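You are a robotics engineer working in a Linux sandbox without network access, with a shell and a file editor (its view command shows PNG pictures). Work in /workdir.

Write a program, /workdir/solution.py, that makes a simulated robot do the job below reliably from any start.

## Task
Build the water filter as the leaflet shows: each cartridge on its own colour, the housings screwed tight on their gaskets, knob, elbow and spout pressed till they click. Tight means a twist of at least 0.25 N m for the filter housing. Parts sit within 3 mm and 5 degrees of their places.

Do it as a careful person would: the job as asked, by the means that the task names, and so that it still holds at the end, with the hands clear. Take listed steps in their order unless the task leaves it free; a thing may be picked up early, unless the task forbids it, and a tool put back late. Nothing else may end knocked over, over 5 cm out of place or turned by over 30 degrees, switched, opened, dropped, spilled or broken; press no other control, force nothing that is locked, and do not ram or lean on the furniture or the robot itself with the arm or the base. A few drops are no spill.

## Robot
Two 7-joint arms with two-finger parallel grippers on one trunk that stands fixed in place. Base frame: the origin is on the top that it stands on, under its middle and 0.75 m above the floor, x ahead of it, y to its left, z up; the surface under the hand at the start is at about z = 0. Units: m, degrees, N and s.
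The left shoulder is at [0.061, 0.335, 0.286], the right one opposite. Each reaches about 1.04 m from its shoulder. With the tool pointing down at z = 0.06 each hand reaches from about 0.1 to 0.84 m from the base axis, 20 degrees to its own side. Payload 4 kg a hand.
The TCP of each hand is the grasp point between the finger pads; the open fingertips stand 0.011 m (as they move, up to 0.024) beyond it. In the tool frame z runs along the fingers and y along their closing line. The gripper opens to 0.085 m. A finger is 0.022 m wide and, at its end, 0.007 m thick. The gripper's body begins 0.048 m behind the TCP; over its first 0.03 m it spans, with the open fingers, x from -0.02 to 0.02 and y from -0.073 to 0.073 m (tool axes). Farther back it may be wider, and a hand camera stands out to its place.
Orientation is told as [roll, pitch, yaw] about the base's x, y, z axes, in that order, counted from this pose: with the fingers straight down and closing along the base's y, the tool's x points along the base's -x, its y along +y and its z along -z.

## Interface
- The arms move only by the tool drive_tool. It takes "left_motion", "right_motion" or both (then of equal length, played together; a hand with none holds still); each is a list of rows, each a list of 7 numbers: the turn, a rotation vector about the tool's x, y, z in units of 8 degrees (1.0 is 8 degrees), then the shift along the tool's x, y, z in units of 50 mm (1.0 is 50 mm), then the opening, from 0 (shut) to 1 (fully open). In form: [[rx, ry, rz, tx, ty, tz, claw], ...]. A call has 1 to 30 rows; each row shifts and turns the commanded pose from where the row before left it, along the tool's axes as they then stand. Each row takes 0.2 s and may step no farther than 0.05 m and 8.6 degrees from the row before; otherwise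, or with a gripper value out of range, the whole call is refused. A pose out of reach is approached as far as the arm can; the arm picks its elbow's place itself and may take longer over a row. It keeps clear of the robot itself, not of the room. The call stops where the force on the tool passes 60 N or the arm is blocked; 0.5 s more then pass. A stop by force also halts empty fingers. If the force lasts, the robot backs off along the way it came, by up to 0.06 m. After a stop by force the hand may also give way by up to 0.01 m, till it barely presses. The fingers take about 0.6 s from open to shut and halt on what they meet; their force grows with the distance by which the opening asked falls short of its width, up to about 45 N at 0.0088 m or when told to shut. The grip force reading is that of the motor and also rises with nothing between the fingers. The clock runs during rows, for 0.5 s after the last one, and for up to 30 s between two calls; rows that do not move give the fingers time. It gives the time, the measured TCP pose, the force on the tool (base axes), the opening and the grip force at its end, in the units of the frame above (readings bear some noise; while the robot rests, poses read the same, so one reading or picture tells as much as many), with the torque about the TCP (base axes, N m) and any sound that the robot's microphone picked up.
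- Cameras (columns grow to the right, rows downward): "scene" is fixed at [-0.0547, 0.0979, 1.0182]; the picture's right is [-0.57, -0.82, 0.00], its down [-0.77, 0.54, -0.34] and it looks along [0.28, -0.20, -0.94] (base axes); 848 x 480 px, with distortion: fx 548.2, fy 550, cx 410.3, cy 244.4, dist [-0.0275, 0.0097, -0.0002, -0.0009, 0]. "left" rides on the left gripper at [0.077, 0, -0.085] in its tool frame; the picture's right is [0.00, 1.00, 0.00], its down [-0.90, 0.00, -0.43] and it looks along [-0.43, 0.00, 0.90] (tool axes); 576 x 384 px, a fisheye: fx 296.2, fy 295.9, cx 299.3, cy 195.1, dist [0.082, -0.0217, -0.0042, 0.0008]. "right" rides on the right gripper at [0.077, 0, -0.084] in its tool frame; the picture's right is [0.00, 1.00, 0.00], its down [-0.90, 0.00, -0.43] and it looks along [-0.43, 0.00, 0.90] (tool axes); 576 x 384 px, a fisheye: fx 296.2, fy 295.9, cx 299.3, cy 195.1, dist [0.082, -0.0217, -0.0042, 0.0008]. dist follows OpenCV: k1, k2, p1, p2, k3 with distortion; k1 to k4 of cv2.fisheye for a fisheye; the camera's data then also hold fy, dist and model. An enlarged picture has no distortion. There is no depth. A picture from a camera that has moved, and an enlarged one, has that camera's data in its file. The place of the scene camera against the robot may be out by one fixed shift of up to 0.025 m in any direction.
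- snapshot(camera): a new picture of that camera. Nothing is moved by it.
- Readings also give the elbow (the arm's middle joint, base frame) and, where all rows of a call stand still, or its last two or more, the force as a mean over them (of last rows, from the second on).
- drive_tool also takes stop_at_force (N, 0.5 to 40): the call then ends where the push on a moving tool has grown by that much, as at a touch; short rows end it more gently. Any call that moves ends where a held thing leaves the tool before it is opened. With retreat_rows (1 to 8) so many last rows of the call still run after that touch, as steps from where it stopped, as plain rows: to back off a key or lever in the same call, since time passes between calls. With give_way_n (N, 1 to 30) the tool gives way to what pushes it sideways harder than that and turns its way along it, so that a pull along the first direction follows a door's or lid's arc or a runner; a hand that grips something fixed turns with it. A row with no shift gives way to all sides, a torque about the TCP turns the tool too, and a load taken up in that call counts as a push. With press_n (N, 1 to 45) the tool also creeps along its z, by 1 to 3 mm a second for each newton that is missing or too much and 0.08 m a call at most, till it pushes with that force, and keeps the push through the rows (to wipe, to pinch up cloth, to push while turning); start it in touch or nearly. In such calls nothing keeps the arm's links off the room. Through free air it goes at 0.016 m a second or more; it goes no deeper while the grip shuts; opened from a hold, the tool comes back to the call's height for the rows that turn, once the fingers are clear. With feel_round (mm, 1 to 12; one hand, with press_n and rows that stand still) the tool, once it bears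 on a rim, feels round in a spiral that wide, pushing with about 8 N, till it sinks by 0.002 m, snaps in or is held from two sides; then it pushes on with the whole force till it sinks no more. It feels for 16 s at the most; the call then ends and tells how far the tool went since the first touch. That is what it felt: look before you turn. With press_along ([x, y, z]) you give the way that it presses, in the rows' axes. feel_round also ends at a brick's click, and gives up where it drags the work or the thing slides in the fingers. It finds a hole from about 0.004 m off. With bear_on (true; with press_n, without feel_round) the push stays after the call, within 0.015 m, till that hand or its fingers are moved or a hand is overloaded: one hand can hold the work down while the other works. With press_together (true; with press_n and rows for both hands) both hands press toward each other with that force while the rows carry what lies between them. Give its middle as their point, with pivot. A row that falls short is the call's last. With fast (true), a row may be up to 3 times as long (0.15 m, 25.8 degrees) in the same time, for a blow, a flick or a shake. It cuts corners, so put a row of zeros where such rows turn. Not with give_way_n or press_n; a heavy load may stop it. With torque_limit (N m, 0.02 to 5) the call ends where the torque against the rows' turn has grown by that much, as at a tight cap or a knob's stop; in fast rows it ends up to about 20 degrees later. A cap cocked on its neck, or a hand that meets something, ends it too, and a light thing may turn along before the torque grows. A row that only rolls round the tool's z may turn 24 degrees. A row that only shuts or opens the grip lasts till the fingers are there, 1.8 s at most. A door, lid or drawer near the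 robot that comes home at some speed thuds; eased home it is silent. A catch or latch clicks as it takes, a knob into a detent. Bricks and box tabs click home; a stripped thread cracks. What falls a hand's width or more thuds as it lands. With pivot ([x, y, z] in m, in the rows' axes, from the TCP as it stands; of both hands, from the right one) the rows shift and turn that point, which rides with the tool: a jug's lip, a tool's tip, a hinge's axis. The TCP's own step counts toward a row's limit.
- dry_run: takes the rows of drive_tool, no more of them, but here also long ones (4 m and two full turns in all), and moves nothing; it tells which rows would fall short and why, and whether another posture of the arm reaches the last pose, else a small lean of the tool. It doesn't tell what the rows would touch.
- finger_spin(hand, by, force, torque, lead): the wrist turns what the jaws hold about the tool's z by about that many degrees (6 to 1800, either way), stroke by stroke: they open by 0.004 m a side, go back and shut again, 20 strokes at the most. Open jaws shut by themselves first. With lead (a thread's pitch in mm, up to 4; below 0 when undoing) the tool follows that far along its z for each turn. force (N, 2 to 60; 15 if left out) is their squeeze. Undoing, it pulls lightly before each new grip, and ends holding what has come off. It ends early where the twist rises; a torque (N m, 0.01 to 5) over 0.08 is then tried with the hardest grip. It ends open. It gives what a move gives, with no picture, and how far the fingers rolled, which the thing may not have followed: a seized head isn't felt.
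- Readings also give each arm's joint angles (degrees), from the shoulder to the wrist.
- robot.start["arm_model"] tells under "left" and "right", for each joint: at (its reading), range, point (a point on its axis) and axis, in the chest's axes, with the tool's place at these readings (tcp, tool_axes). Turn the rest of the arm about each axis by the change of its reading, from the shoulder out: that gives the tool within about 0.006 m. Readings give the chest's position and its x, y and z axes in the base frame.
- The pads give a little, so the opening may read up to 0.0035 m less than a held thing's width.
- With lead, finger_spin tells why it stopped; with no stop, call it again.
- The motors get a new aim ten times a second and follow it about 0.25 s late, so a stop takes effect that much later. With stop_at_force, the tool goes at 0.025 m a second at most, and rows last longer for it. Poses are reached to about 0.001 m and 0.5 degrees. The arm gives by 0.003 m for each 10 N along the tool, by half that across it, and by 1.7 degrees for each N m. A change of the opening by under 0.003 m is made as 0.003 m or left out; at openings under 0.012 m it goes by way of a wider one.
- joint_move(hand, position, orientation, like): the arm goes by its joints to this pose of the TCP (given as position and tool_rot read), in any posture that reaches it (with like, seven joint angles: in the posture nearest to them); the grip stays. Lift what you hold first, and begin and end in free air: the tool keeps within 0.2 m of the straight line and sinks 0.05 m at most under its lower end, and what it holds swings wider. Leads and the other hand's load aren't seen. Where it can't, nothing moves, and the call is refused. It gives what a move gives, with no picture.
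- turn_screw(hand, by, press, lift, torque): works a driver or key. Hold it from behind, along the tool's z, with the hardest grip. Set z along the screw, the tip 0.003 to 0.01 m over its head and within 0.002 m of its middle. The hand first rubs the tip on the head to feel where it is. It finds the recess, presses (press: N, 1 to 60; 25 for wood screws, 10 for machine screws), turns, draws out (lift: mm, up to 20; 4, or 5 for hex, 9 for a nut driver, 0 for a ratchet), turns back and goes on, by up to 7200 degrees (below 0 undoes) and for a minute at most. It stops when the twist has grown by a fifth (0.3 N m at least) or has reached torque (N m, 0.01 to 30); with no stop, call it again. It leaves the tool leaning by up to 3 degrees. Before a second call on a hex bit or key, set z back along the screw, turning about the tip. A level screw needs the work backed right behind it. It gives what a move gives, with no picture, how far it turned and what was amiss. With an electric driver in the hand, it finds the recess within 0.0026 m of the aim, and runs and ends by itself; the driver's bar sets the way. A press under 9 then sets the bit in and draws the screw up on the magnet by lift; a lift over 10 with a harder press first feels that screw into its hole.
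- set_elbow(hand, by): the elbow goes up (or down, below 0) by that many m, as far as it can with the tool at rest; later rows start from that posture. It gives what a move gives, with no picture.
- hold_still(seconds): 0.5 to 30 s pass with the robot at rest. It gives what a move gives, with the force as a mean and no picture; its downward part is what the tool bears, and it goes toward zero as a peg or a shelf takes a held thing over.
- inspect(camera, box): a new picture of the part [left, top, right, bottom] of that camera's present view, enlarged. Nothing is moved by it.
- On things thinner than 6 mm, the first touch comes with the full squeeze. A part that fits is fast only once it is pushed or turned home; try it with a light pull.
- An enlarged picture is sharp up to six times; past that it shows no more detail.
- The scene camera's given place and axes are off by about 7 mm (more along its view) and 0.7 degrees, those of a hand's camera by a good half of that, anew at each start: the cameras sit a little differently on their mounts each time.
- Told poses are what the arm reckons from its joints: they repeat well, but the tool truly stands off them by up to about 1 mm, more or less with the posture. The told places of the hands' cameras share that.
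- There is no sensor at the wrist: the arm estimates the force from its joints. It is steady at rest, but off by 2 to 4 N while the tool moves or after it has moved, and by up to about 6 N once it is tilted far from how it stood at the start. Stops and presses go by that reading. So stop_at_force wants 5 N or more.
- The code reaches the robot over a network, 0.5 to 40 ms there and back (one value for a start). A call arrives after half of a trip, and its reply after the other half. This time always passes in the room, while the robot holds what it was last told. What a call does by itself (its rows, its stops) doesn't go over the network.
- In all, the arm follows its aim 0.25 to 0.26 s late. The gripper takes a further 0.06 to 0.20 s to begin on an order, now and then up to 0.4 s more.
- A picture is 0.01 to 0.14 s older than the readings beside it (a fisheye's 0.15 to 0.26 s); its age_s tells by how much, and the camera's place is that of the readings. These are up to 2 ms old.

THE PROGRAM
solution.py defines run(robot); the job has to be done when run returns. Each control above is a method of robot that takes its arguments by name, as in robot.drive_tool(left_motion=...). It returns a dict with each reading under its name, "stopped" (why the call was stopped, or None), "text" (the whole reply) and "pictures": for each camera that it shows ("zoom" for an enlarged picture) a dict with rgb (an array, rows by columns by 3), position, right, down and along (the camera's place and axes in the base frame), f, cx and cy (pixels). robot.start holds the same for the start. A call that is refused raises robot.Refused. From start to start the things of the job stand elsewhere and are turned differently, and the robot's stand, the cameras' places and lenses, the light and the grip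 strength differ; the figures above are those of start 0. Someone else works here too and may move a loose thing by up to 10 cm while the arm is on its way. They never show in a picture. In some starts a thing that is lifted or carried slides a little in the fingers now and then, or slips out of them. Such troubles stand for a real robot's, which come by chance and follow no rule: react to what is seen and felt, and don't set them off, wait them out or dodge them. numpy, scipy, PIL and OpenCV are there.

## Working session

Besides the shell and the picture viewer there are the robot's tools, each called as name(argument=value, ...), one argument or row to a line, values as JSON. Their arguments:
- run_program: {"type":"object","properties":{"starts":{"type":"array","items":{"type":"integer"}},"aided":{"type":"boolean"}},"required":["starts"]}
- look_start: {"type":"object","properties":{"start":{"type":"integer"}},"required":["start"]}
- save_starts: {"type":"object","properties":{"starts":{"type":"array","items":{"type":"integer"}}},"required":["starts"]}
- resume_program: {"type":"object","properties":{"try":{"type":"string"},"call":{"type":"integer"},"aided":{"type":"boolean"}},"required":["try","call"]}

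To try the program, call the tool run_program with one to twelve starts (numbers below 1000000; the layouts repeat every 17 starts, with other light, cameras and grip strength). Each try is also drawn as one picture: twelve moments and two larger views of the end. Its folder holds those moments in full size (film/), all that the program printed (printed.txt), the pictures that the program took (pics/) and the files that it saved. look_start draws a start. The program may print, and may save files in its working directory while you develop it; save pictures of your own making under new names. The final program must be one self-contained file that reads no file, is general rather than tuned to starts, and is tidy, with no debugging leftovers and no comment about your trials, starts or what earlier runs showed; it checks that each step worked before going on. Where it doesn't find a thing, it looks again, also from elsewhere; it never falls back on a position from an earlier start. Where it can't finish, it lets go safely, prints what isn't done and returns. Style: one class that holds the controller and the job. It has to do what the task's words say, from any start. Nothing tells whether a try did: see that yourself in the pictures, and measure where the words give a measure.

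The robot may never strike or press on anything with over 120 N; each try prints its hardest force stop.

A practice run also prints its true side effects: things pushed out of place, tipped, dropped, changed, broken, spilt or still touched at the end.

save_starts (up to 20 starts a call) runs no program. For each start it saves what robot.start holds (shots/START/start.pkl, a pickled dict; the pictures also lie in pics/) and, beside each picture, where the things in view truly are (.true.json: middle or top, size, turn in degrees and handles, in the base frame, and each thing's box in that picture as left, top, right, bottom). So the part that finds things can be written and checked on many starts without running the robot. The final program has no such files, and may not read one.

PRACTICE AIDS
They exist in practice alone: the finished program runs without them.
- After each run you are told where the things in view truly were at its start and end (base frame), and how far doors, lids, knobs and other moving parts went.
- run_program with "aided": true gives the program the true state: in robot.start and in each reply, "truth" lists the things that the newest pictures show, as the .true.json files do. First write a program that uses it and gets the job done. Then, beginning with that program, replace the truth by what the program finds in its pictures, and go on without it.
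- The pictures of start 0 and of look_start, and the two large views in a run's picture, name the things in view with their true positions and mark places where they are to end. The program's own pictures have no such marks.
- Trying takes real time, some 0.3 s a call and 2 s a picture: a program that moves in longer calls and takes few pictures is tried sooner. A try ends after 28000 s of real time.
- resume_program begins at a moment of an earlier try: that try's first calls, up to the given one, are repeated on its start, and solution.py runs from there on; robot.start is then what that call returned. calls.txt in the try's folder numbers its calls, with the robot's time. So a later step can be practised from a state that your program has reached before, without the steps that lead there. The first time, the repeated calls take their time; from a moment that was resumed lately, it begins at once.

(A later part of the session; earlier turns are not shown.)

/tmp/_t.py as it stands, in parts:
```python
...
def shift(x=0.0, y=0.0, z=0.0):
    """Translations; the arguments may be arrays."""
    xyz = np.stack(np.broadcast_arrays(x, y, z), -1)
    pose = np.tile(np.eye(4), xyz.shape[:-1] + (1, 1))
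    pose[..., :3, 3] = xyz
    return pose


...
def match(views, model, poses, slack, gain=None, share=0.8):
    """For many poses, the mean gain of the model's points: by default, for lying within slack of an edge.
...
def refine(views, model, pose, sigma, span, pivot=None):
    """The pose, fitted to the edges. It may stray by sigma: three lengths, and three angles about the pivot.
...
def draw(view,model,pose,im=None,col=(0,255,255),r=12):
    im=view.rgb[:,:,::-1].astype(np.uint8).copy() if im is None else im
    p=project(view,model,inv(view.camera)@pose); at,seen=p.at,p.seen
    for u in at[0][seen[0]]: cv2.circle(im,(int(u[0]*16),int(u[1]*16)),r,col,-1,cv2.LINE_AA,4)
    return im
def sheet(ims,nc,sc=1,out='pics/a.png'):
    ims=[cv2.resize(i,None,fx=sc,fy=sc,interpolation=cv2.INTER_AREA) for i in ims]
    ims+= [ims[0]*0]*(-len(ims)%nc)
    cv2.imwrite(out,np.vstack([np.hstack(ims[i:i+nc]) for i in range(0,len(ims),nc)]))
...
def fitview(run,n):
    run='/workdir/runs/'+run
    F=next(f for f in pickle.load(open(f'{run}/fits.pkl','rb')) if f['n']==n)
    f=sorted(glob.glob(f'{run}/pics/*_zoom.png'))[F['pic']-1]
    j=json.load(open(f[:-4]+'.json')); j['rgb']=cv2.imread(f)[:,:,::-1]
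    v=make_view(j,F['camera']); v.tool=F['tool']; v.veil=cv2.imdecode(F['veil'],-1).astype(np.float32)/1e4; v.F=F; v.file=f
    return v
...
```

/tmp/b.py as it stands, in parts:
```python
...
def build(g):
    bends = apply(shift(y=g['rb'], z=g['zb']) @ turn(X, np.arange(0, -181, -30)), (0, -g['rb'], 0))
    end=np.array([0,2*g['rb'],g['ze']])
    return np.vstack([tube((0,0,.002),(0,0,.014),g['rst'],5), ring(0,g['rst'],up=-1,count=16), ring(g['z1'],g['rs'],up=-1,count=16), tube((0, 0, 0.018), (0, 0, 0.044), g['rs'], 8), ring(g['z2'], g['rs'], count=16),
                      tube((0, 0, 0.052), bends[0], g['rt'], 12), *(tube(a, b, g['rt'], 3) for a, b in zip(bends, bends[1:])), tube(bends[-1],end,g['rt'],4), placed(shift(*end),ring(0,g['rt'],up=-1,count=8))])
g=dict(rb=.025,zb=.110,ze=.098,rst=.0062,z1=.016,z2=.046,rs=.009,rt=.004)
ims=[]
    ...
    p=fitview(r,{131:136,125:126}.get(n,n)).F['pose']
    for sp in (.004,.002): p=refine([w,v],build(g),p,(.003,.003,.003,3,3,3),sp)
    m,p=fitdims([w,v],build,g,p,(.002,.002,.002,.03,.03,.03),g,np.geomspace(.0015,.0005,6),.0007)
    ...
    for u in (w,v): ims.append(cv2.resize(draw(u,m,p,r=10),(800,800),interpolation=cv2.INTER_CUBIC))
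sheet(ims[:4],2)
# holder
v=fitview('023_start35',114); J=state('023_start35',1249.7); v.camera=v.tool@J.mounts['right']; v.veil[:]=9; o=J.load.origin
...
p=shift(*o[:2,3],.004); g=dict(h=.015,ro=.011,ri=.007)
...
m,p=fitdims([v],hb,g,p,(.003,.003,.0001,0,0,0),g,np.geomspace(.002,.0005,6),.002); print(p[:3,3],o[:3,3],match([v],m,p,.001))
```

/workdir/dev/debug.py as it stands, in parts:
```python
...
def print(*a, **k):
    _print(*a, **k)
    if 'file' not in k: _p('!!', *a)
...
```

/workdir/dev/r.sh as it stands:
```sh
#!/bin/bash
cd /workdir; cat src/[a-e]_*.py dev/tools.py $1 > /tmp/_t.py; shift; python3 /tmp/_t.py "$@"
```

View /workdir/pics/a.png

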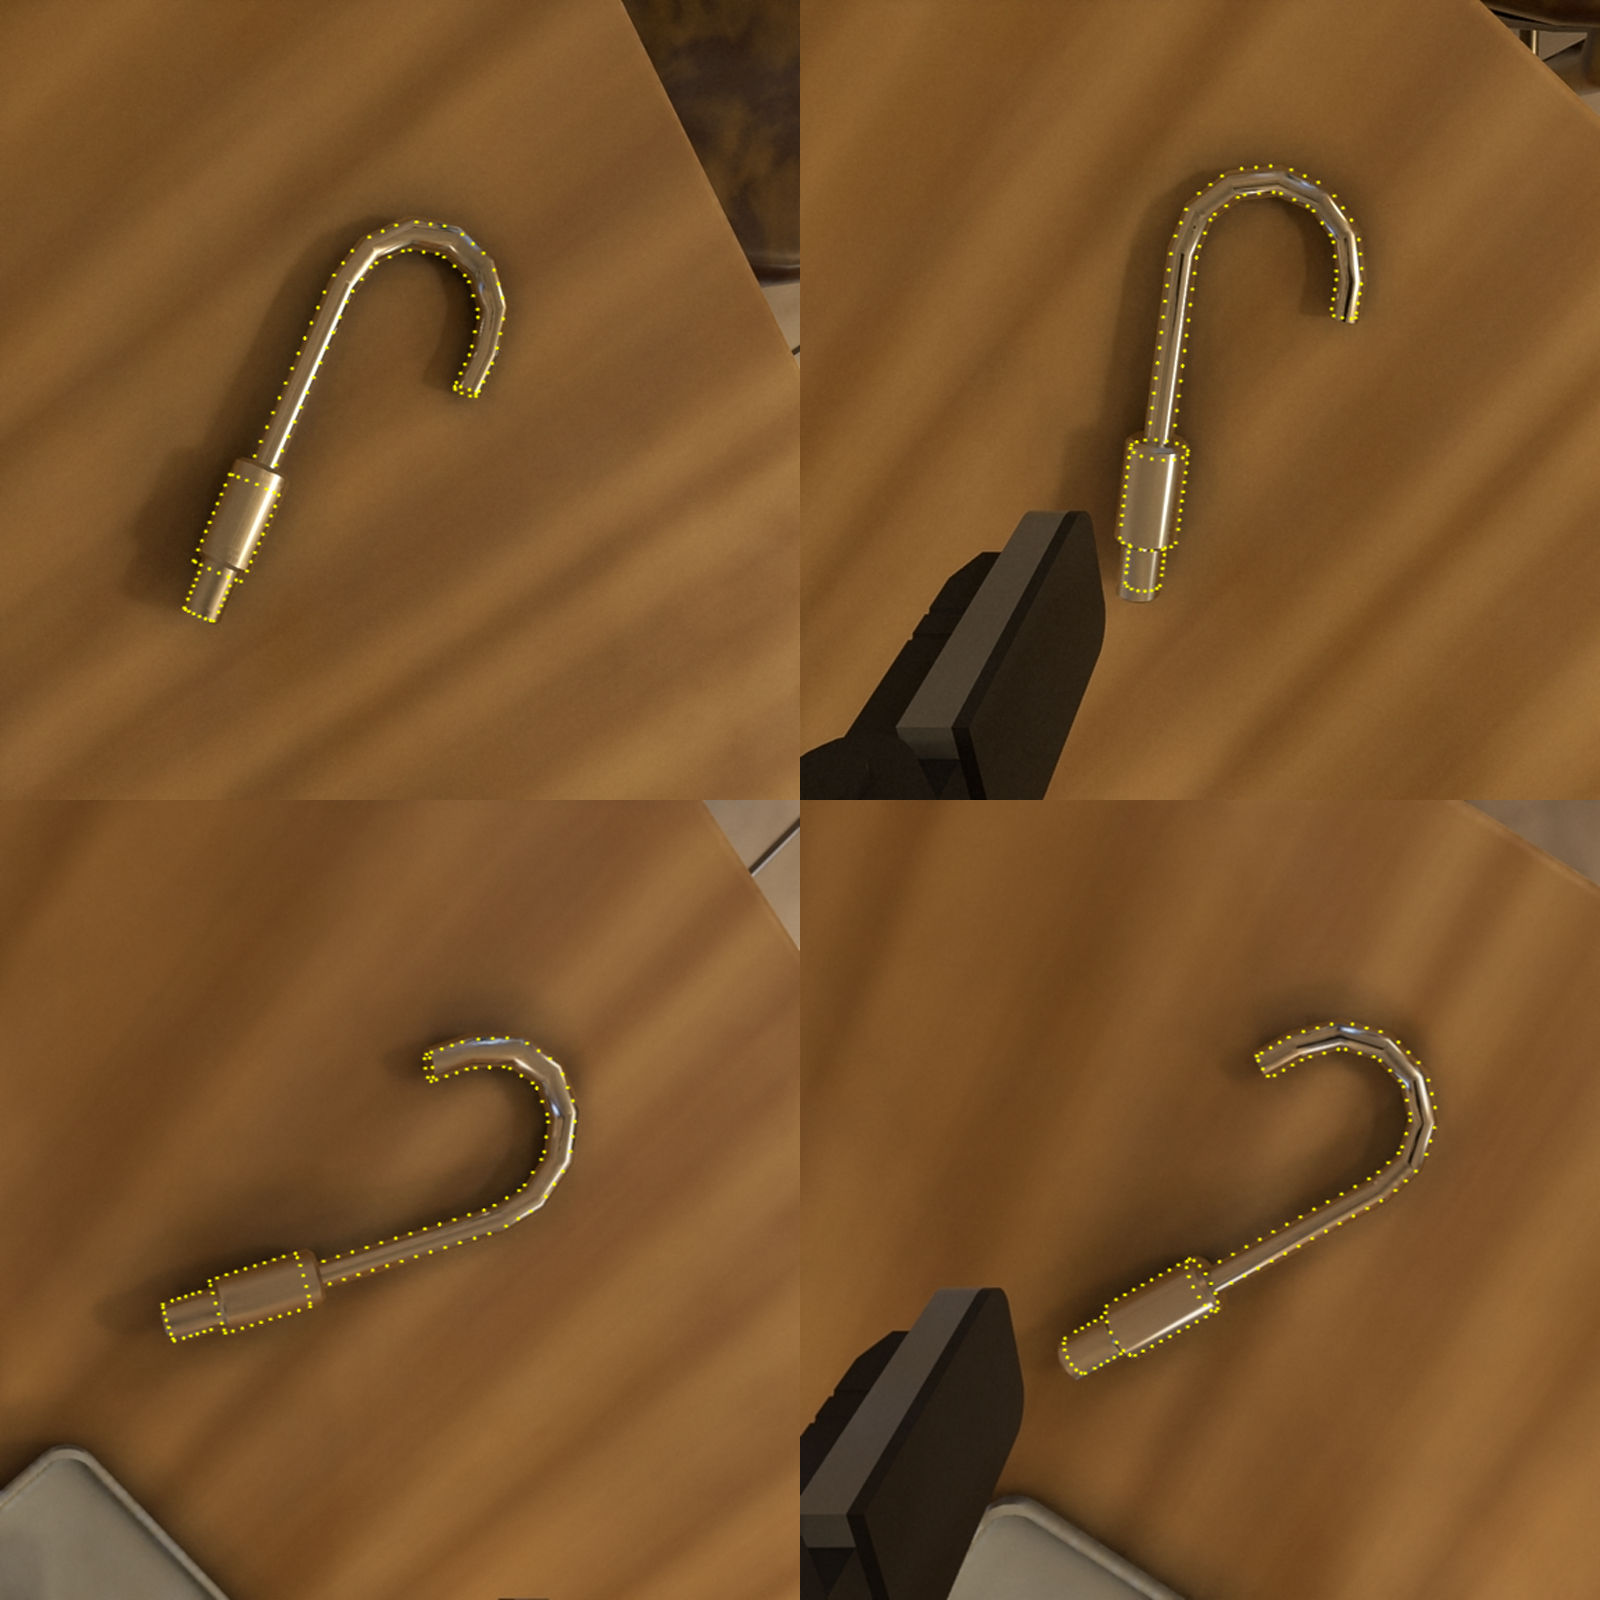

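```bash
cd /workdir; python3 - <<'E'
s=open('/tmp/a.py').read()
s=s.replace("g=dict(rb=.025,zb=.110,ze=.098,rst=.0062,z1=.016,z2=.046,rs=.009,rt=.004)","g=dict(rb=.0255,zb=.111,ze=.099,rst=.0066,z1=.018,z2=.0495,rs=.0094,rt=.0042)")
s=s.replace("    for sp in (.004,.002): p=","    p=p@shift(z=-.0015)\n    for sp in (.004,.002): p=").replace("sheet(ims[:4],2)","sheet(ims,4,.5)").split('# holder')[0]
s+='''
ims=[]
for r,n in (('023_start35',114),('023_start35',113),('023_start35',112),('023_start35',121),('023_start35',139),('023_start35',137),('023_start36',108),('023_start37',109)):
    v=fitview(r,n); p=v.F['pose']; m=build(g)
    if n in (112,113,108,109): m=m[m[:,2]>.017]
    for sp in (.003,.002): p=refine([v],m,p,(.002,.002,.0005,1,1,2),sp)
    print(n,v.F['score'],match([v],m,p,.001,share=.3),(p-v.F['pose'])[:3,3])
    ims.append(cv2.resize(draw(v,m,p,r=10),(800,800),interpolation=cv2.INTER_CUBIC))
sheet(ims,4,.5,'pics/b.png'); cv2.imwrite('pics/a.png',np.vstack([cv2.imread('pics/a.png'),cv2.imread('pics/b.png')]))
'''
open('/tmp/a.py','w').write(s)
E
cat dev/sim.py /tmp/a.py > /tmp/b.py; dev/r.sh /tmp/b.py
```

```text
[{'name': 'swivel spout', 'centre': [0.355, -0.436, 0.073], 'size': [0.019, 0.065, 0.141], 'yaw': -180.0, 'tilt': 3, 'foot_top_z': [0.001, 0.145], 'box': [142, 110, 219, 144]}]
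share 0.83 pose [ 0.11 -0.28  0.26] [-1.05 -0.88 -0.07] {'rb': 25.21, 'zb': 110.07, 'ze': 98.41, 'rst': 6.19, 'z1': 18.88, 'z2': 49.96, 'rs': 9.44, 'rt': 3.66}
[0.4318] [ 0.9987 -0.0266 -0.0445  0.0087]
share 0.74 pose [ 0.67 -0.31  0.05] [-0.3   1.47  0.08] {'rb': 25.07, 'zb': 110.17, 'ze': 98.65, 'rst': 5.89, 'z1': 18.58, 'z2': 49.98, 'rs': 8.9, 'rt': 3.89}
[0.422] [-0.9969 -0.0636 -0.047   0.0113]
share 0.73 pose [ 0.23 -0.15 -0.08] [-0.62  0.76  0.4 ] {'rb': 24.92, 'zb': 110.32, 'ze': 98.72, 'rst': 6.33, 'z1': 18.31, 'z2': 49.91, 'rs': 8.99, 'rt': 3.87}
[0.4122] [-0.9967 -0.0651 -0.0483  0.0106]
share 0.80 pose [-0.26  0.1   0.1 ] [ 0.16 -0.11 -0.12] {'rb': 25.15, 'zb': 111.16, 'ze': 99.41, 'rst': 6.36, 'z1': 18.21, 'z2': 49.82, 'rs': 9.54, 'rt': 3.76}
[0.3903] [ 0.9921  0.0453 -0.1173  0.0113]
114 0.3124332050285717 [0.2595] [ 0.0012 -0.0004 -0.0002]
113 0.43655833331021393 [0.3893] [0.     0.0021 0.0004]
112 0.39024868878451263 [0.3521] [0.0003 0.0016 0.0002]
121 0.441929877558841 [0.4031] [ 0.0003 -0.0001 -0.0004]
139 0.35480615254994985 [0.3772] [ 0.0002 -0.0001  0.    ]
137 0.36475038528442383 [0.2929] [-0.0009 -0.0007  0.0022]
108 0.38967184586958453 [0.3235] [-0.0001 -0.0007  0.0002]
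109 0.3452054370533336 [0.3514] [-0.0001 -0.0014 -0.0004]
```

View /workdir/pics/a.png

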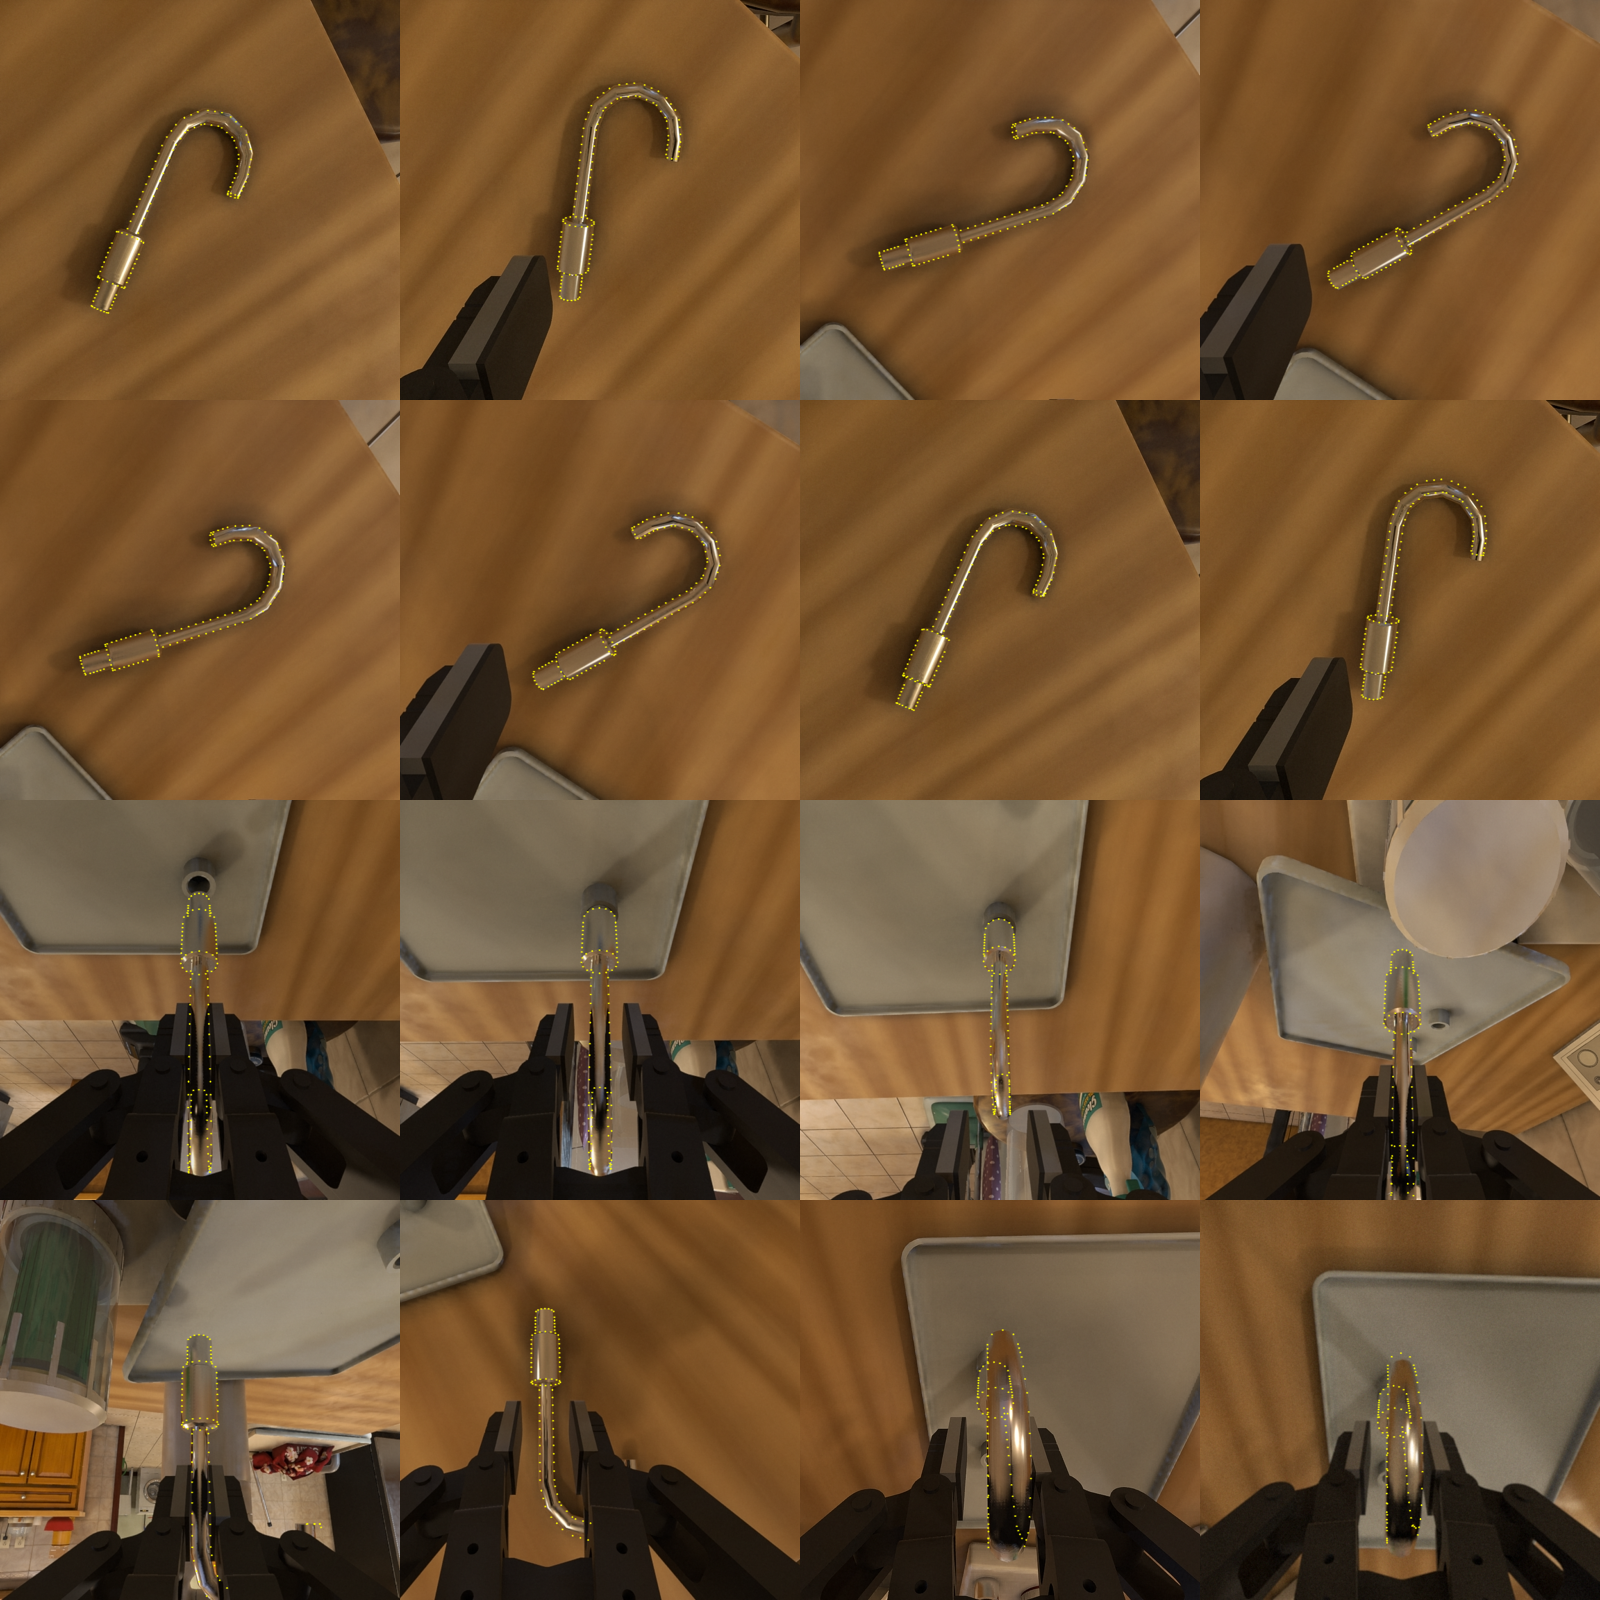

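```bash
cd /workdir; wc -l src/*.py; cat src/a_geom.py
```

```text
  198 src/a_geom.py
  255 src/b_wire.py
  229 src/c_parts.py
   32 src/d_space.py
  773 src/e_job.py
 1487 total
"""Builds the water filter of the leaflet with two arms and their hand cameras.

Things are found by matching wire models to the edges in enlarged pictures. Each grasp is planned
for reach and clearance at both ends, and each part is measured in the fingers before it is fitted.
Poses are 4 x 4 matrices, lengths are in m and angles in degrees.
"""
from contextlib import suppress
from itertools import permutations, product
from types import SimpleNamespace as Record

import cv2
import numpy as np
from scipy.spatial import cKDTree
from scipy.spatial.transform import Rotation

inv, norm = np.linalg.inv, np.linalg.norm
X, Y, Z = np.eye(3)
HANDS = ("left", "right")


# ---------------------------------------------------------------- geometry

def shift(x=0.0, y=0.0, z=0.0):
    """Translations; the arguments may be arrays."""
    xyz = np.stack(np.broadcast_arrays(x, y, z), -1)
    pose = np.tile(np.eye(4), xyz.shape[:-1] + (1, 1))
    pose[..., :3, 3] = xyz
    return pose


def turn(axis, degrees):
    """Rotations about an axis; the angle may be an array."""
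    vectors = np.radians(degrees)[..., None] * np.asarray(axis, float)
    pose = np.tile(np.eye(4), vectors.shape[:-1] + (1, 1))
    pose[..., :3, :3] = Rotation.from_rotvec(vectors.reshape(-1, 3)).as_matrix().reshape(vectors.shape + (3,))
    return pose


def frame(position, axes):
    pose = shift(*position)
    pose[:3, :3] = axes
    return pose


def moved(pose, step):
    """The pose shifted by step[:3] and turned about its own origin by the rotation vector step[3:]."""
    return frame(pose[:3, 3] + step[:3], Rotation.from_rotvec(step[3:]).as_matrix() @ pose[:3, :3])


def apply(pose, points):
    return np.asarray(points, float) @ np.swapaxes(pose[..., :3, :3], -1, -2) + (
        pose[..., None, :3, 3] if np.ndim(points) > 1 else pose[..., :3, 3])


def rotation_between(a, b):
    """The rotation vector, in degrees and in a's axes, that turns a into b."""
    return Rotation.from_matrix(a[:3, :3].T @ b[:3, :3]).as_rotvec(degrees=True)


def distance(a, b):
    return norm(a[..., :3, 3] - b[..., :3, 3], axis=-1)


def lean(pose):
    """The angle between a pose's z axis and the vertical."""
    return np.degrees(np.arccos(np.clip(pose[..., 2, 2], -1, 1)))


def heading(vector):
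    return np.degrees(np.arctan2(vector[..., 1], vector[..., 0]))


def raised(pose, level):
    return shift(z=np.maximum(level - pose[..., 2, 3], 0)) @ pose


def wrap(degrees):
    return (degrees + 180) % 360 - 180


DOWN = turn(Y, 180)


# ---------------------------------------------------------------- arm kinematics

def arm_layout(model, chest):
    """Shoulder place, link lengths and joint senses, from the arm stretched out at zero angles."""
    pose, points, axes = chest, [], []
    for point, axis, at in zip(model["point"], model["axis"], model["at"]):
        points.append(apply(pose, point))
        axes.append(pose[:3, :3] @ axis)
        pose = pose @ shift(*point) @ turn(np.array(axis) / norm(axis), -at) @ inv(shift(*point))
    heights = [points[1][2], points[3][2], points[5][2], apply(pose, model["tcp"])[2]]
    return Record(shoulder=np.array([*points[0][:2], heights[0]]), links=np.diff(heights),
                  sense=np.sign([axis[2 - i % 2] for i, axis in enumerate(axes)]),
                  limits=np.array(model["range"], float))


def arm_forward(arm, joints):
    """The elbow, wrist and tool poses at these joint angles."""
    angles = np.moveaxis(np.asarray(joints) * arm.sense, -1, 0)
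    elbow = shift(*arm.shoulder) @ turn(Z, angles[0]) @ turn(Y, angles[1]) @ shift(z=arm.links[0])
    wrist = elbow @ turn(Z, angles[2]) @ turn(Y, angles[3]) @ shift(z=arm.links[1])
    tool = wrist @ turn(Z, angles[4]) @ turn(Y, angles[5]) @ shift(z=arm.links[2]) @ turn(Z, angles[6] + 180)
    return elbow, wrist, tool


def euler_angles(pose):
    """The turns about z, y and z again that make up a rotation."""
    return np.stack([heading(pose[..., :3, 2]), lean(pose), heading(pose[..., 2, :2] * [-1, 1])], -1)


def arm_inverse(arm, tool, swivel=0):
    """Joint angles for tool poses, with the elbow up or swung aside by swivel.

    Also tells by how many degrees they keep off limits and singularities.
    """
    upper, fore, hand = arm.links
    span = tool[..., :3, 3] - hand * tool[..., :3, 2] - arm.shoulder
    length, radius = norm(span, axis=-1), norm(span[..., :2], axis=-1)
    bend = np.arccos(np.clip((length ** 2 - upper ** 2 - fore ** 2) / (2 * upper * fore), -1, 1))
    lift = np.arctan2(radius, span[..., 2]) - np.arctan2(fore * np.sin(bend), upper + fore * np.cos(bend))
    bend, lift = np.degrees(bend), np.degrees(lift)
    upper_arm = turn(span / length[..., None], swivel) @ turn(Z, heading(span)) @ turn(Y, lift)
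    shoulder = euler_angles(upper_arm)
    shoulder = np.where(abs(shoulder[..., 2:]) > 90, wrap(shoulder * [1, -1, 1] + [180, 0, 180]), shoulder)
    wrist = euler_angles(np.swapaxes(upper_arm @ turn(Y, bend), -1, -2) @ tool @ turn(Z, 180))
    joints = np.concatenate([shoulder, bend[..., None], wrist], -1) * arm.sense
    room = np.minimum(joints - arm.limits[:, 0], arm.limits[:, 1] - joints) - [25, 0, 0, 0, 50, 0, 12]
    return joints, np.minimum(room.min(-1), np.minimum(bend - 20, wrist[..., 1] - 4))


def posture(arm, tools):
    """For coming down on tool poses: the cost of the best posture, infinite if there is none, and its swivel."""
    swivels, costs = np.array([0, 30, -30]), []
    for swivel in swivels:
        joints, room = arm_inverse(arm, np.array([raised(tools, level) for level in (0, 0.14, 0.28)]), swivel)
        cost = np.maximum(15 - room.min(0), 0) / 8 + 1.5 * (abs(joints[..., 6]).max(0) / 150) ** 4 + abs(swivel) / 25
        costs.append(np.where((room.min(0) > 0) & (np.ptp(joints, axis=0).max(-1) < 60), cost, np.inf))
    return np.min(costs, axis=0), swivels[np.argmin(costs, axis=0)]


def tuck(arm, joints, reach, level):
    """These joint angles, but with the hand pointing down at this reach from the shoulder."""
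    near = arm_inverse(arm, shift(arm.shoulder[0] + reach, arm.shoulder[1], max(level, 0.6 - reach)) @ DOWN)[0]
    return np.where(np.arange(7) % 2, near, joints)


def fingertip(opening):
    """How far the fingertips stand beyond the TCP at this opening."""
    return np.sqrt(0.0571 ** 2 - (opening / 2 - 0.0049) ** 2) - 0.0325


# ---------------------------------------------------------------- pictures

def make_view(picture, camera):
    """An enlarged (pinhole) picture. Its veil holds, for each pixel, the depth beyond which nothing shows."""
    rgb = picture["rgb"].astype(np.float32)
    log = np.log(cv2.GaussianBlur(rgb, (0, 0), 0.9) + 0.25 * rgb.mean() + 1)
    veil = np.pad(np.full(np.subtract(rgb.shape[:2], 6), 9, np.float32), 3)
    return Record(rgb=rgb, log=log, veil=veil, maps={}, camera=camera, f=picture["f"],
                  centre=np.array([picture["cx"], picture["cy"]]))


def hide_behind(view, pose, pieces):
    """Adds convex pieces to the view's veil, each hiding what lies beyond its top."""
    for piece in pieces:
        depth = apply(inv(view.camera) @ pose, piece)[:, 2]
        if depth.min() > 0.02:
            outline = cv2.convexHull(pixels(view, apply(pose, piece)).astype(np.int32))
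            covered = cv2.fillConvexPoly(np.zeros(view.veil.shape, np.uint8), outline, 1) > 0
            top = depth[piece[:, 2] > piece[:, 2].max() - 0.004].max()
            view.veil[covered] = np.minimum(view.veil[covered], top + 0.002)


def camera_pose(picture):
    axes = np.array([picture["right"], picture["down"], picture["along"]]).T
    return frame(picture["position"], Rotation.from_matrix(axes).as_matrix())


def pixels(view, points):
    local = apply(inv(view.camera), points)
    return view.centre + view.f * local[..., :2] / np.maximum(local[..., 2:], 1e-3)


def in_picture(view, points, beyond=0.0):
    return (abs(pixels(view, points) / len(view.veil) - 0.5) < 0.5 + beyond).all(-1)


def sample(image, at):
    at = at.astype(np.float32)
    return cv2.remap(image, at[..., 0], at[..., 1], cv2.INTER_LINEAR, borderMode=cv2.BORDER_REPLICATE)


def colour_at(view, points):
    """The median colour at some points, as two hues and a lightly weighted brightness."""
    red, green, blue = np.log(np.median(sample(view.rgb, pixels(view, points)[None])[0], axis=0) + 8)
    return np.array([red - green, blue - green, 0.3 * green])
```

```bash
cd /workdir; cat src/b_wire.py
```

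```text
# ---------------------------------------------------------------- wire models
# A model has one row per edge point: place, tangent, the normals of the two faces that meet there,
# and a radius. A row without faces always shows.
# A row with a radius stands for the outline of a rounded edge or tube about that place.

SHOWS = 0.2  # the least score of a thing that is looked at from near by
MODEL_ERROR = 0.0002


def wire(places, tangents, face_a, face_b, radius):
    rows = np.column_stack(np.broadcast_arrays(places, tangents, face_a, face_b))
    return np.vstack([np.column_stack([rows, np.full(len(rows), r)]) for r in np.unique([radius, -radius])])


def ring(z, radius, up=1, out=1, count=24, rounding=0.0):
    """A circle about z, between a flat face that looks up or down and a wall that looks out or in."""
    radial = turn(Z, np.arange(count) * 360 / count)[:, :3, 0]
    return wire(z * Z + radius * radial, np.cross(Z, radial), up * Z, out * radial, rounding)


def edge(a, b, face_a, face_b, count=8, rounding=0.0):
    a, way = np.array(a, float), np.subtract(b, a)
    return wire(a + np.outer(np.arange(0.5, count) / count, way), way / norm(way), face_a, face_b, rounding)


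def tube(a, b, radius, count=8):
    return edge(a, b, 0 * Z, 0 * Z, count, radius)


def rectangle(x, y, z, up=1, count=8, rounding=0.0):
    """The four level edges of a block with these half widths."""
    return np.vstack([placed(turn(Z, 90 * k), edge((a, -b, z), (a, b, z), up * Z, X, count, rounding))
                      for k, (a, b) in enumerate(2 * [(x, y), (y, x)])])


def placed(pose, *models):
    model = np.vstack(models)
    model[:, :3] = apply(pose, model[:, :3])
    model[:, 3:12] = (model[:, 3:12].reshape(-1, 3) @ pose[:3, :3].T).reshape(-1, 9)
    return model


def project(view, model, poses):
    """How a model's points show in a view, for poses in the camera's frame."""
    model, poses = model.astype(poses.dtype), poses.reshape(-1, 4, 4)
    back, origin = poses[:, :3, :3].transpose(0, 2, 1), poses[:, None, :3, 3]
    points, tangents = model[:, :3] @ back + origin, model[:, 3:6] @ back
    eye = -(origin @ poses[:, :3, :3])[:, 0]
    seen = np.zeros(points.shape[:2], bool)
    for normals in (model[:, 6:9], model[:, 9:12]):
        seen |= eye @ normals.T > (model[:, :3] * normals).sum(1)
    seen |= ~model[:, 6:12].any(1)
    rounded = model[:, 12] != 0
    if rounded.any():
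        side = np.cross(tangents[:, rounded], points[:, rounded])
        size = np.sqrt(np.maximum((side * side).sum(-1) - model[rounded, 12] ** 2, 1e-8))
        side *= (np.sign(model[rounded, 12]) / size)[..., None]
        points[:, rounded] += side * abs(model[rounded, 12:])
        side = side @ poses[:, :3, :3]
        seen[:, rounded] = np.minimum(*((side * model[rounded, k:k + 3]).sum(-1) for k in (6, 9))) > -0.05
    depth = np.maximum(points[..., 2], 0.01)
    flat = points[..., :2] / depth[..., None]
    at = flat * view.f + view.centre.astype(poses.dtype)
    height, width = view.rgb.shape[:2]
    cells = (np.clip(at[..., 1] + 0.5, 0, height - 1).astype(np.int32) * width
             + np.clip(at[..., 0] + 0.5, 0, width - 1).astype(np.int32))
    return Record(at=at, tangents=tangents[..., :2] - flat * tangents[..., 2:], depth=depth, cells=cells,
                  facing=seen, seen=seen & (depth < view.veil.take(cells)))


def nearest_edges(view, at, normals, span):
    """Along each normal, the offset in pixels of the best edge within span, and how distinct it is (0 to 1)."""
    steps = np.arange(-np.ceil(span) - 1.5, np.ceil(span) + 2, 0.5)
    lines = at[:, None] + steps[:, None] * normals[:, None]
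    aside = (normals[:, ::-1] * [1.5, -1.5])[:, None]
    profile = sum(sample(view.log, lines + k * aside) for k in (-1, 0, 1)) / 3
    slope = norm(profile[:, 2:] - profile[:, :-2], axis=2)
    before, peak, after, steps = slope[:, :-2], slope[:, 1:-1], slope[:, 2:], steps[2:-2]
    merit = (peak >= before) * (peak > after) * np.minimum(peak, 0.12) * np.exp(-(steps / span) ** 2)
    best = np.arange(len(at)), merit.argmax(1)
    bulge = np.minimum(before - 2 * peak + after, -1e-9)[best]
    offsets = steps[best[1]] + 0.25 * (before - after)[best] / bulge
    return offsets, (merit[best] > 0) * np.clip((peak[best] - 0.012) / 0.025, 0, 1)


def adjust(sights, place, sigma, spans):
    """Fits unknowns to the edges in pictures.

    sights lists pairs of view and model; place(unknowns) gives each model's pose in its camera's frame;
    sigma tells how far each unknown may stray from zero; spans are the search widths, round by round.
    """
    sigma = np.maximum(np.asarray(sigma, float), 1e-7)
    unknowns = np.zeros(len(sigma))
    for span in spans:
        poses = np.array([place(unknowns + step) for step in 1e-6 * np.eye(len(sigma) + 1, len(sigma), -1)])
        slopes, offsets, weights, widths = [], [], [], []
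        for index, (view, model) in enumerate(sights):
            shown = project(view, model, poses[:, index])
            use = np.flatnonzero(shown.seen[0])
            if len(use) < 8:
                continue
            at, tangents = shown.at[:, use], shown.tangents[0, use]
            normals = tangents[:, ::-1] * [1, -1] / (norm(tangents, axis=1, keepdims=True) + 1e-9)
            width = max(np.broadcast_to(span, len(sights))[index] * view.f / np.median(shown.depth[0, use]), 2.0)
            offset, weight = nearest_edges(view, at[0], normals, width)
            slopes.append(((at[1:] - at[0]) * normals).sum(-1).T / 1e-6)
            offsets.append(offset)
            weights.append(weight)
            widths.append(np.full(len(use), width))
        if not slopes:
            break
        slopes, offsets, weights, widths = map(np.concatenate, (slopes, offsets, weights, widths))
        step = np.zeros(len(sigma))
        for part in (1, 0.7, 0.5, 0.35, 0.25, 0.25):
            trust = weights / (1 + ((offsets - slopes @ step) / (part * widths)) ** 2) ** 2 / (0.4 * widths) ** 2
            step = np.linalg.solve(slopes.T @ (trust[:, None] * slopes) + np.diag(sigma ** -2),
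                                   slopes.T @ (trust * offsets) - unknowns / sigma ** 2)
        unknowns += step
    return unknowns


def edge_map(view, reach):
    """For twelve directions, how much more than its surroundings each pixel lies near an edge that runs so."""
    if "gaps" not in view.maps:
        dx, dy = (cv2.Sobel(view.log, cv2.CV_32F, k, 1 - k, scale=125) for k in (1, 0))
        along = np.degrees(np.arctan2(2 * (dx * dy).sum(2), (dx * dx - dy * dy).sum(2))) / 2 + 90
        on_edge = cv2.Canny(dx.astype(np.int16), dy.astype(np.int16), 22, 40, L2gradient=True) > 0
        view.maps["gaps"] = [cv2.distanceTransform(np.uint8(~(on_edge & (abs(wrap(2 * (along - angle))) < 34))),
                                                   cv2.DIST_L2, 3) for angle in np.arange(7.5, 180, 15)]
    if reach not in view.maps:
        near = [np.maximum(1 - (gap / reach) ** 2, 0) for gap in view.maps["gaps"]]
        view.maps[reach] = np.array([layer - cv2.blur(layer, (6 * reach + 25,) * 2) for layer in near])
    return view.maps[reach]


def bare_room(view):
    """For each pixel, how many pixels away the nearest marked edge or the picture's border is."""
    smooth = cv2.GaussianBlur(view.log, (0, 0), 1)
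    slope = norm([cv2.Sobel(smooth, cv2.CV_32F, k, 1 - k, scale=1 / 8) for k in (1, 0)], axis=0).max(2)
    return cv2.distanceTransform(np.uint8((slope < 0.035) & (view.veil > 1)), cv2.DIST_L2, 5)


def match(views, model, poses, slack, gain=None, share=0.8):
    """For many poses, the mean gain of the model's points: by default, for lying within slack of an edge.

    Where less than this share of the points is in sight, the rest of the share counts as missed.
    """
    poses = poses.reshape(-1, 4, 4)
    middles = apply(poses, model[:, :3].mean(0))
    hits, count, whole = np.zeros((3, len(poses)))
    for view in views:
        inside = np.flatnonzero(in_picture(view, middles, 0.1))
        if not len(inside):
            continue
        reach = int(np.clip(slack * view.f / np.median(norm(middles[inside] - view.camera[:3, 3], axis=1)), 2, 30))
        for batch in np.array_split(inside, 1 + len(inside) * len(model) // 50000):
            shown = project(view, model, (inv(view.camera) @ poses[batch]).astype(np.float32))
            if gain:
                gains = gain(view, shown)
            else:
                way = np.arctan2(shown.tangents[..., 1], shown.tangents[..., 0]) * (12 / np.pi) + 24
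                gains = edge_map(view, reach).take(way.astype(np.int32) % 12 * view.veil.size + shown.cells)
            hits[batch] += (shown.seen * gains).sum(1)
            count[batch] += shown.seen.sum(1)
            whole[batch] = np.maximum(whole[batch], shown.facing.sum(1))
    return hits / np.maximum(count, share * whole + 0.01)


def contrast(weights, need, *pairs, leans=(0, 180)):
    """A test that a mix of log red, green and blue is higher by need on one model than on its partner.

    Poses that lean otherwise than given pass untested.
    """
    model = np.vstack([pair[side] for side in (0, 1) for pair in pairs])

    def gain(view, shown):
        if weights not in view.maps:
            view.maps[weights] = view.log @ np.float32(weights)
        inner, outer = np.split(view.maps[weights].take(shown.cells), 2, axis=1)
        shown.seen, shown.facing = (np.logical_and(*np.split(mask, 2, axis=1)) for mask in (shown.seen, shown.facing))
        return np.clip((inner - outer) / need, -0.5, 1)

    def test(views, poses):
        poses = poses.reshape(-1, 4, 4)
        scores, due = np.ones(len(poses)), (lean(poses) >= leans[0]) & (lean(poses) <= leans[1])
        scores[due] = match(views, model, poses[due], 0, gain)
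        return scores

    return test


def outline(kind, pose=None):
    """A part's wire model. Its stem is left out where it stands upright, and so in a holder or port."""
    return kind.wires if pose is not None and lean(pose) < 30 else np.vstack([kind.wires, *kind.stem])


def play(kind, pose):
    """How far a resting part may be off in height and in its two tilts."""
    return np.array(kind.play if lean(pose) < 30 else (0.002, 2, 2))


def likeness(views, kind, pose):
    """How well the pictures show the part at this pose."""
    painted = np.prod([np.clip(1.3 * test(views, pose)[0], 0, 1) for test in kind.contrasts])
    return match(views, outline(kind, pose), pose, 0.002)[0] * painted


def refine(views, model, pose, sigma, span, pivot=None):
    """The pose, fitted to the edges. It may stray by sigma: three lengths, and three angles about the pivot.

    How large a small thing looks tells little of its distance, so each view has a scale of its own.
    """
    centre = model[:, :3].mean(0)
    pivot = shift(*(centre if pivot is None else pivot))

    def pose_at(step):
        return moved(pose @ pivot, step[:6]) @ inv(pivot)

    def place(step):
        seen = inv([view.camera for view in views]) @ pose_at(step)
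        return shift(*(step[6:] * apply(seen, centre).T)) @ seen

    scales = [MODEL_ERROR / norm(model[:, :3].std(0))] * len(views)
    return pose_at(adjust([(view, model) for view in views], place, [*sigma[:3], *np.radians(sigma[3:]), *scales],
                          np.geomspace(span, 0.0005, 7)))


def best_fit(views, model, guesses, pivot=None):
    """The score and pose of the best fit. Each guess is some poses and a sigma; the earlier ones are favoured."""
    best = 0, None
    for poses, sigma in guesses if len(model) > 8 else ():
        poses = poses.reshape(-1, 4, 4)
        pose = refine(views, model, poses[match(views, model, poses, 0.002, share=0.3).argmax()], sigma, 0.002, pivot)
        score = match(views, model, pose, 0.001, share=0.3)[0]
        if score > max(best[0] + 0.08, SHOWS):
            best = score, pose
    return best


def search(views, kind, poses):
    """The distinct likely poses of a part, starting from a grid of poses, as (score, pose) with the best first."""
    model, sigma = outline(kind, poses[0]), (0.01, 0.01, *play(kind, poses[0]) * [1.5, 0.25, 0.25], 10)
    for test in kind.contrasts:
        poses = poses[test(views, poses) > 0.3]
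    for every, keep in ((7, 20000), (1, 1500)):
        poses = poses[np.argsort(-match(views, model[::every], poses, kind.step))[:keep]]
    found = []
    while len(poses) and len(found) < 14:
        pose = refine(views, model, poses[0], sigma, 1.2 * kind.step)
        found.append((likeness(views, kind, pose), pose))
        alike = poses[:, :3, 2 if kind.round else 1] @ poses[0, :3, 2 if kind.round else 1] > 0.8
        poses = poses[~(alike & (distance(poses, poses[0]) < 0.02))]
    return sorted(found, key=lambda entry: -entry[0])
```

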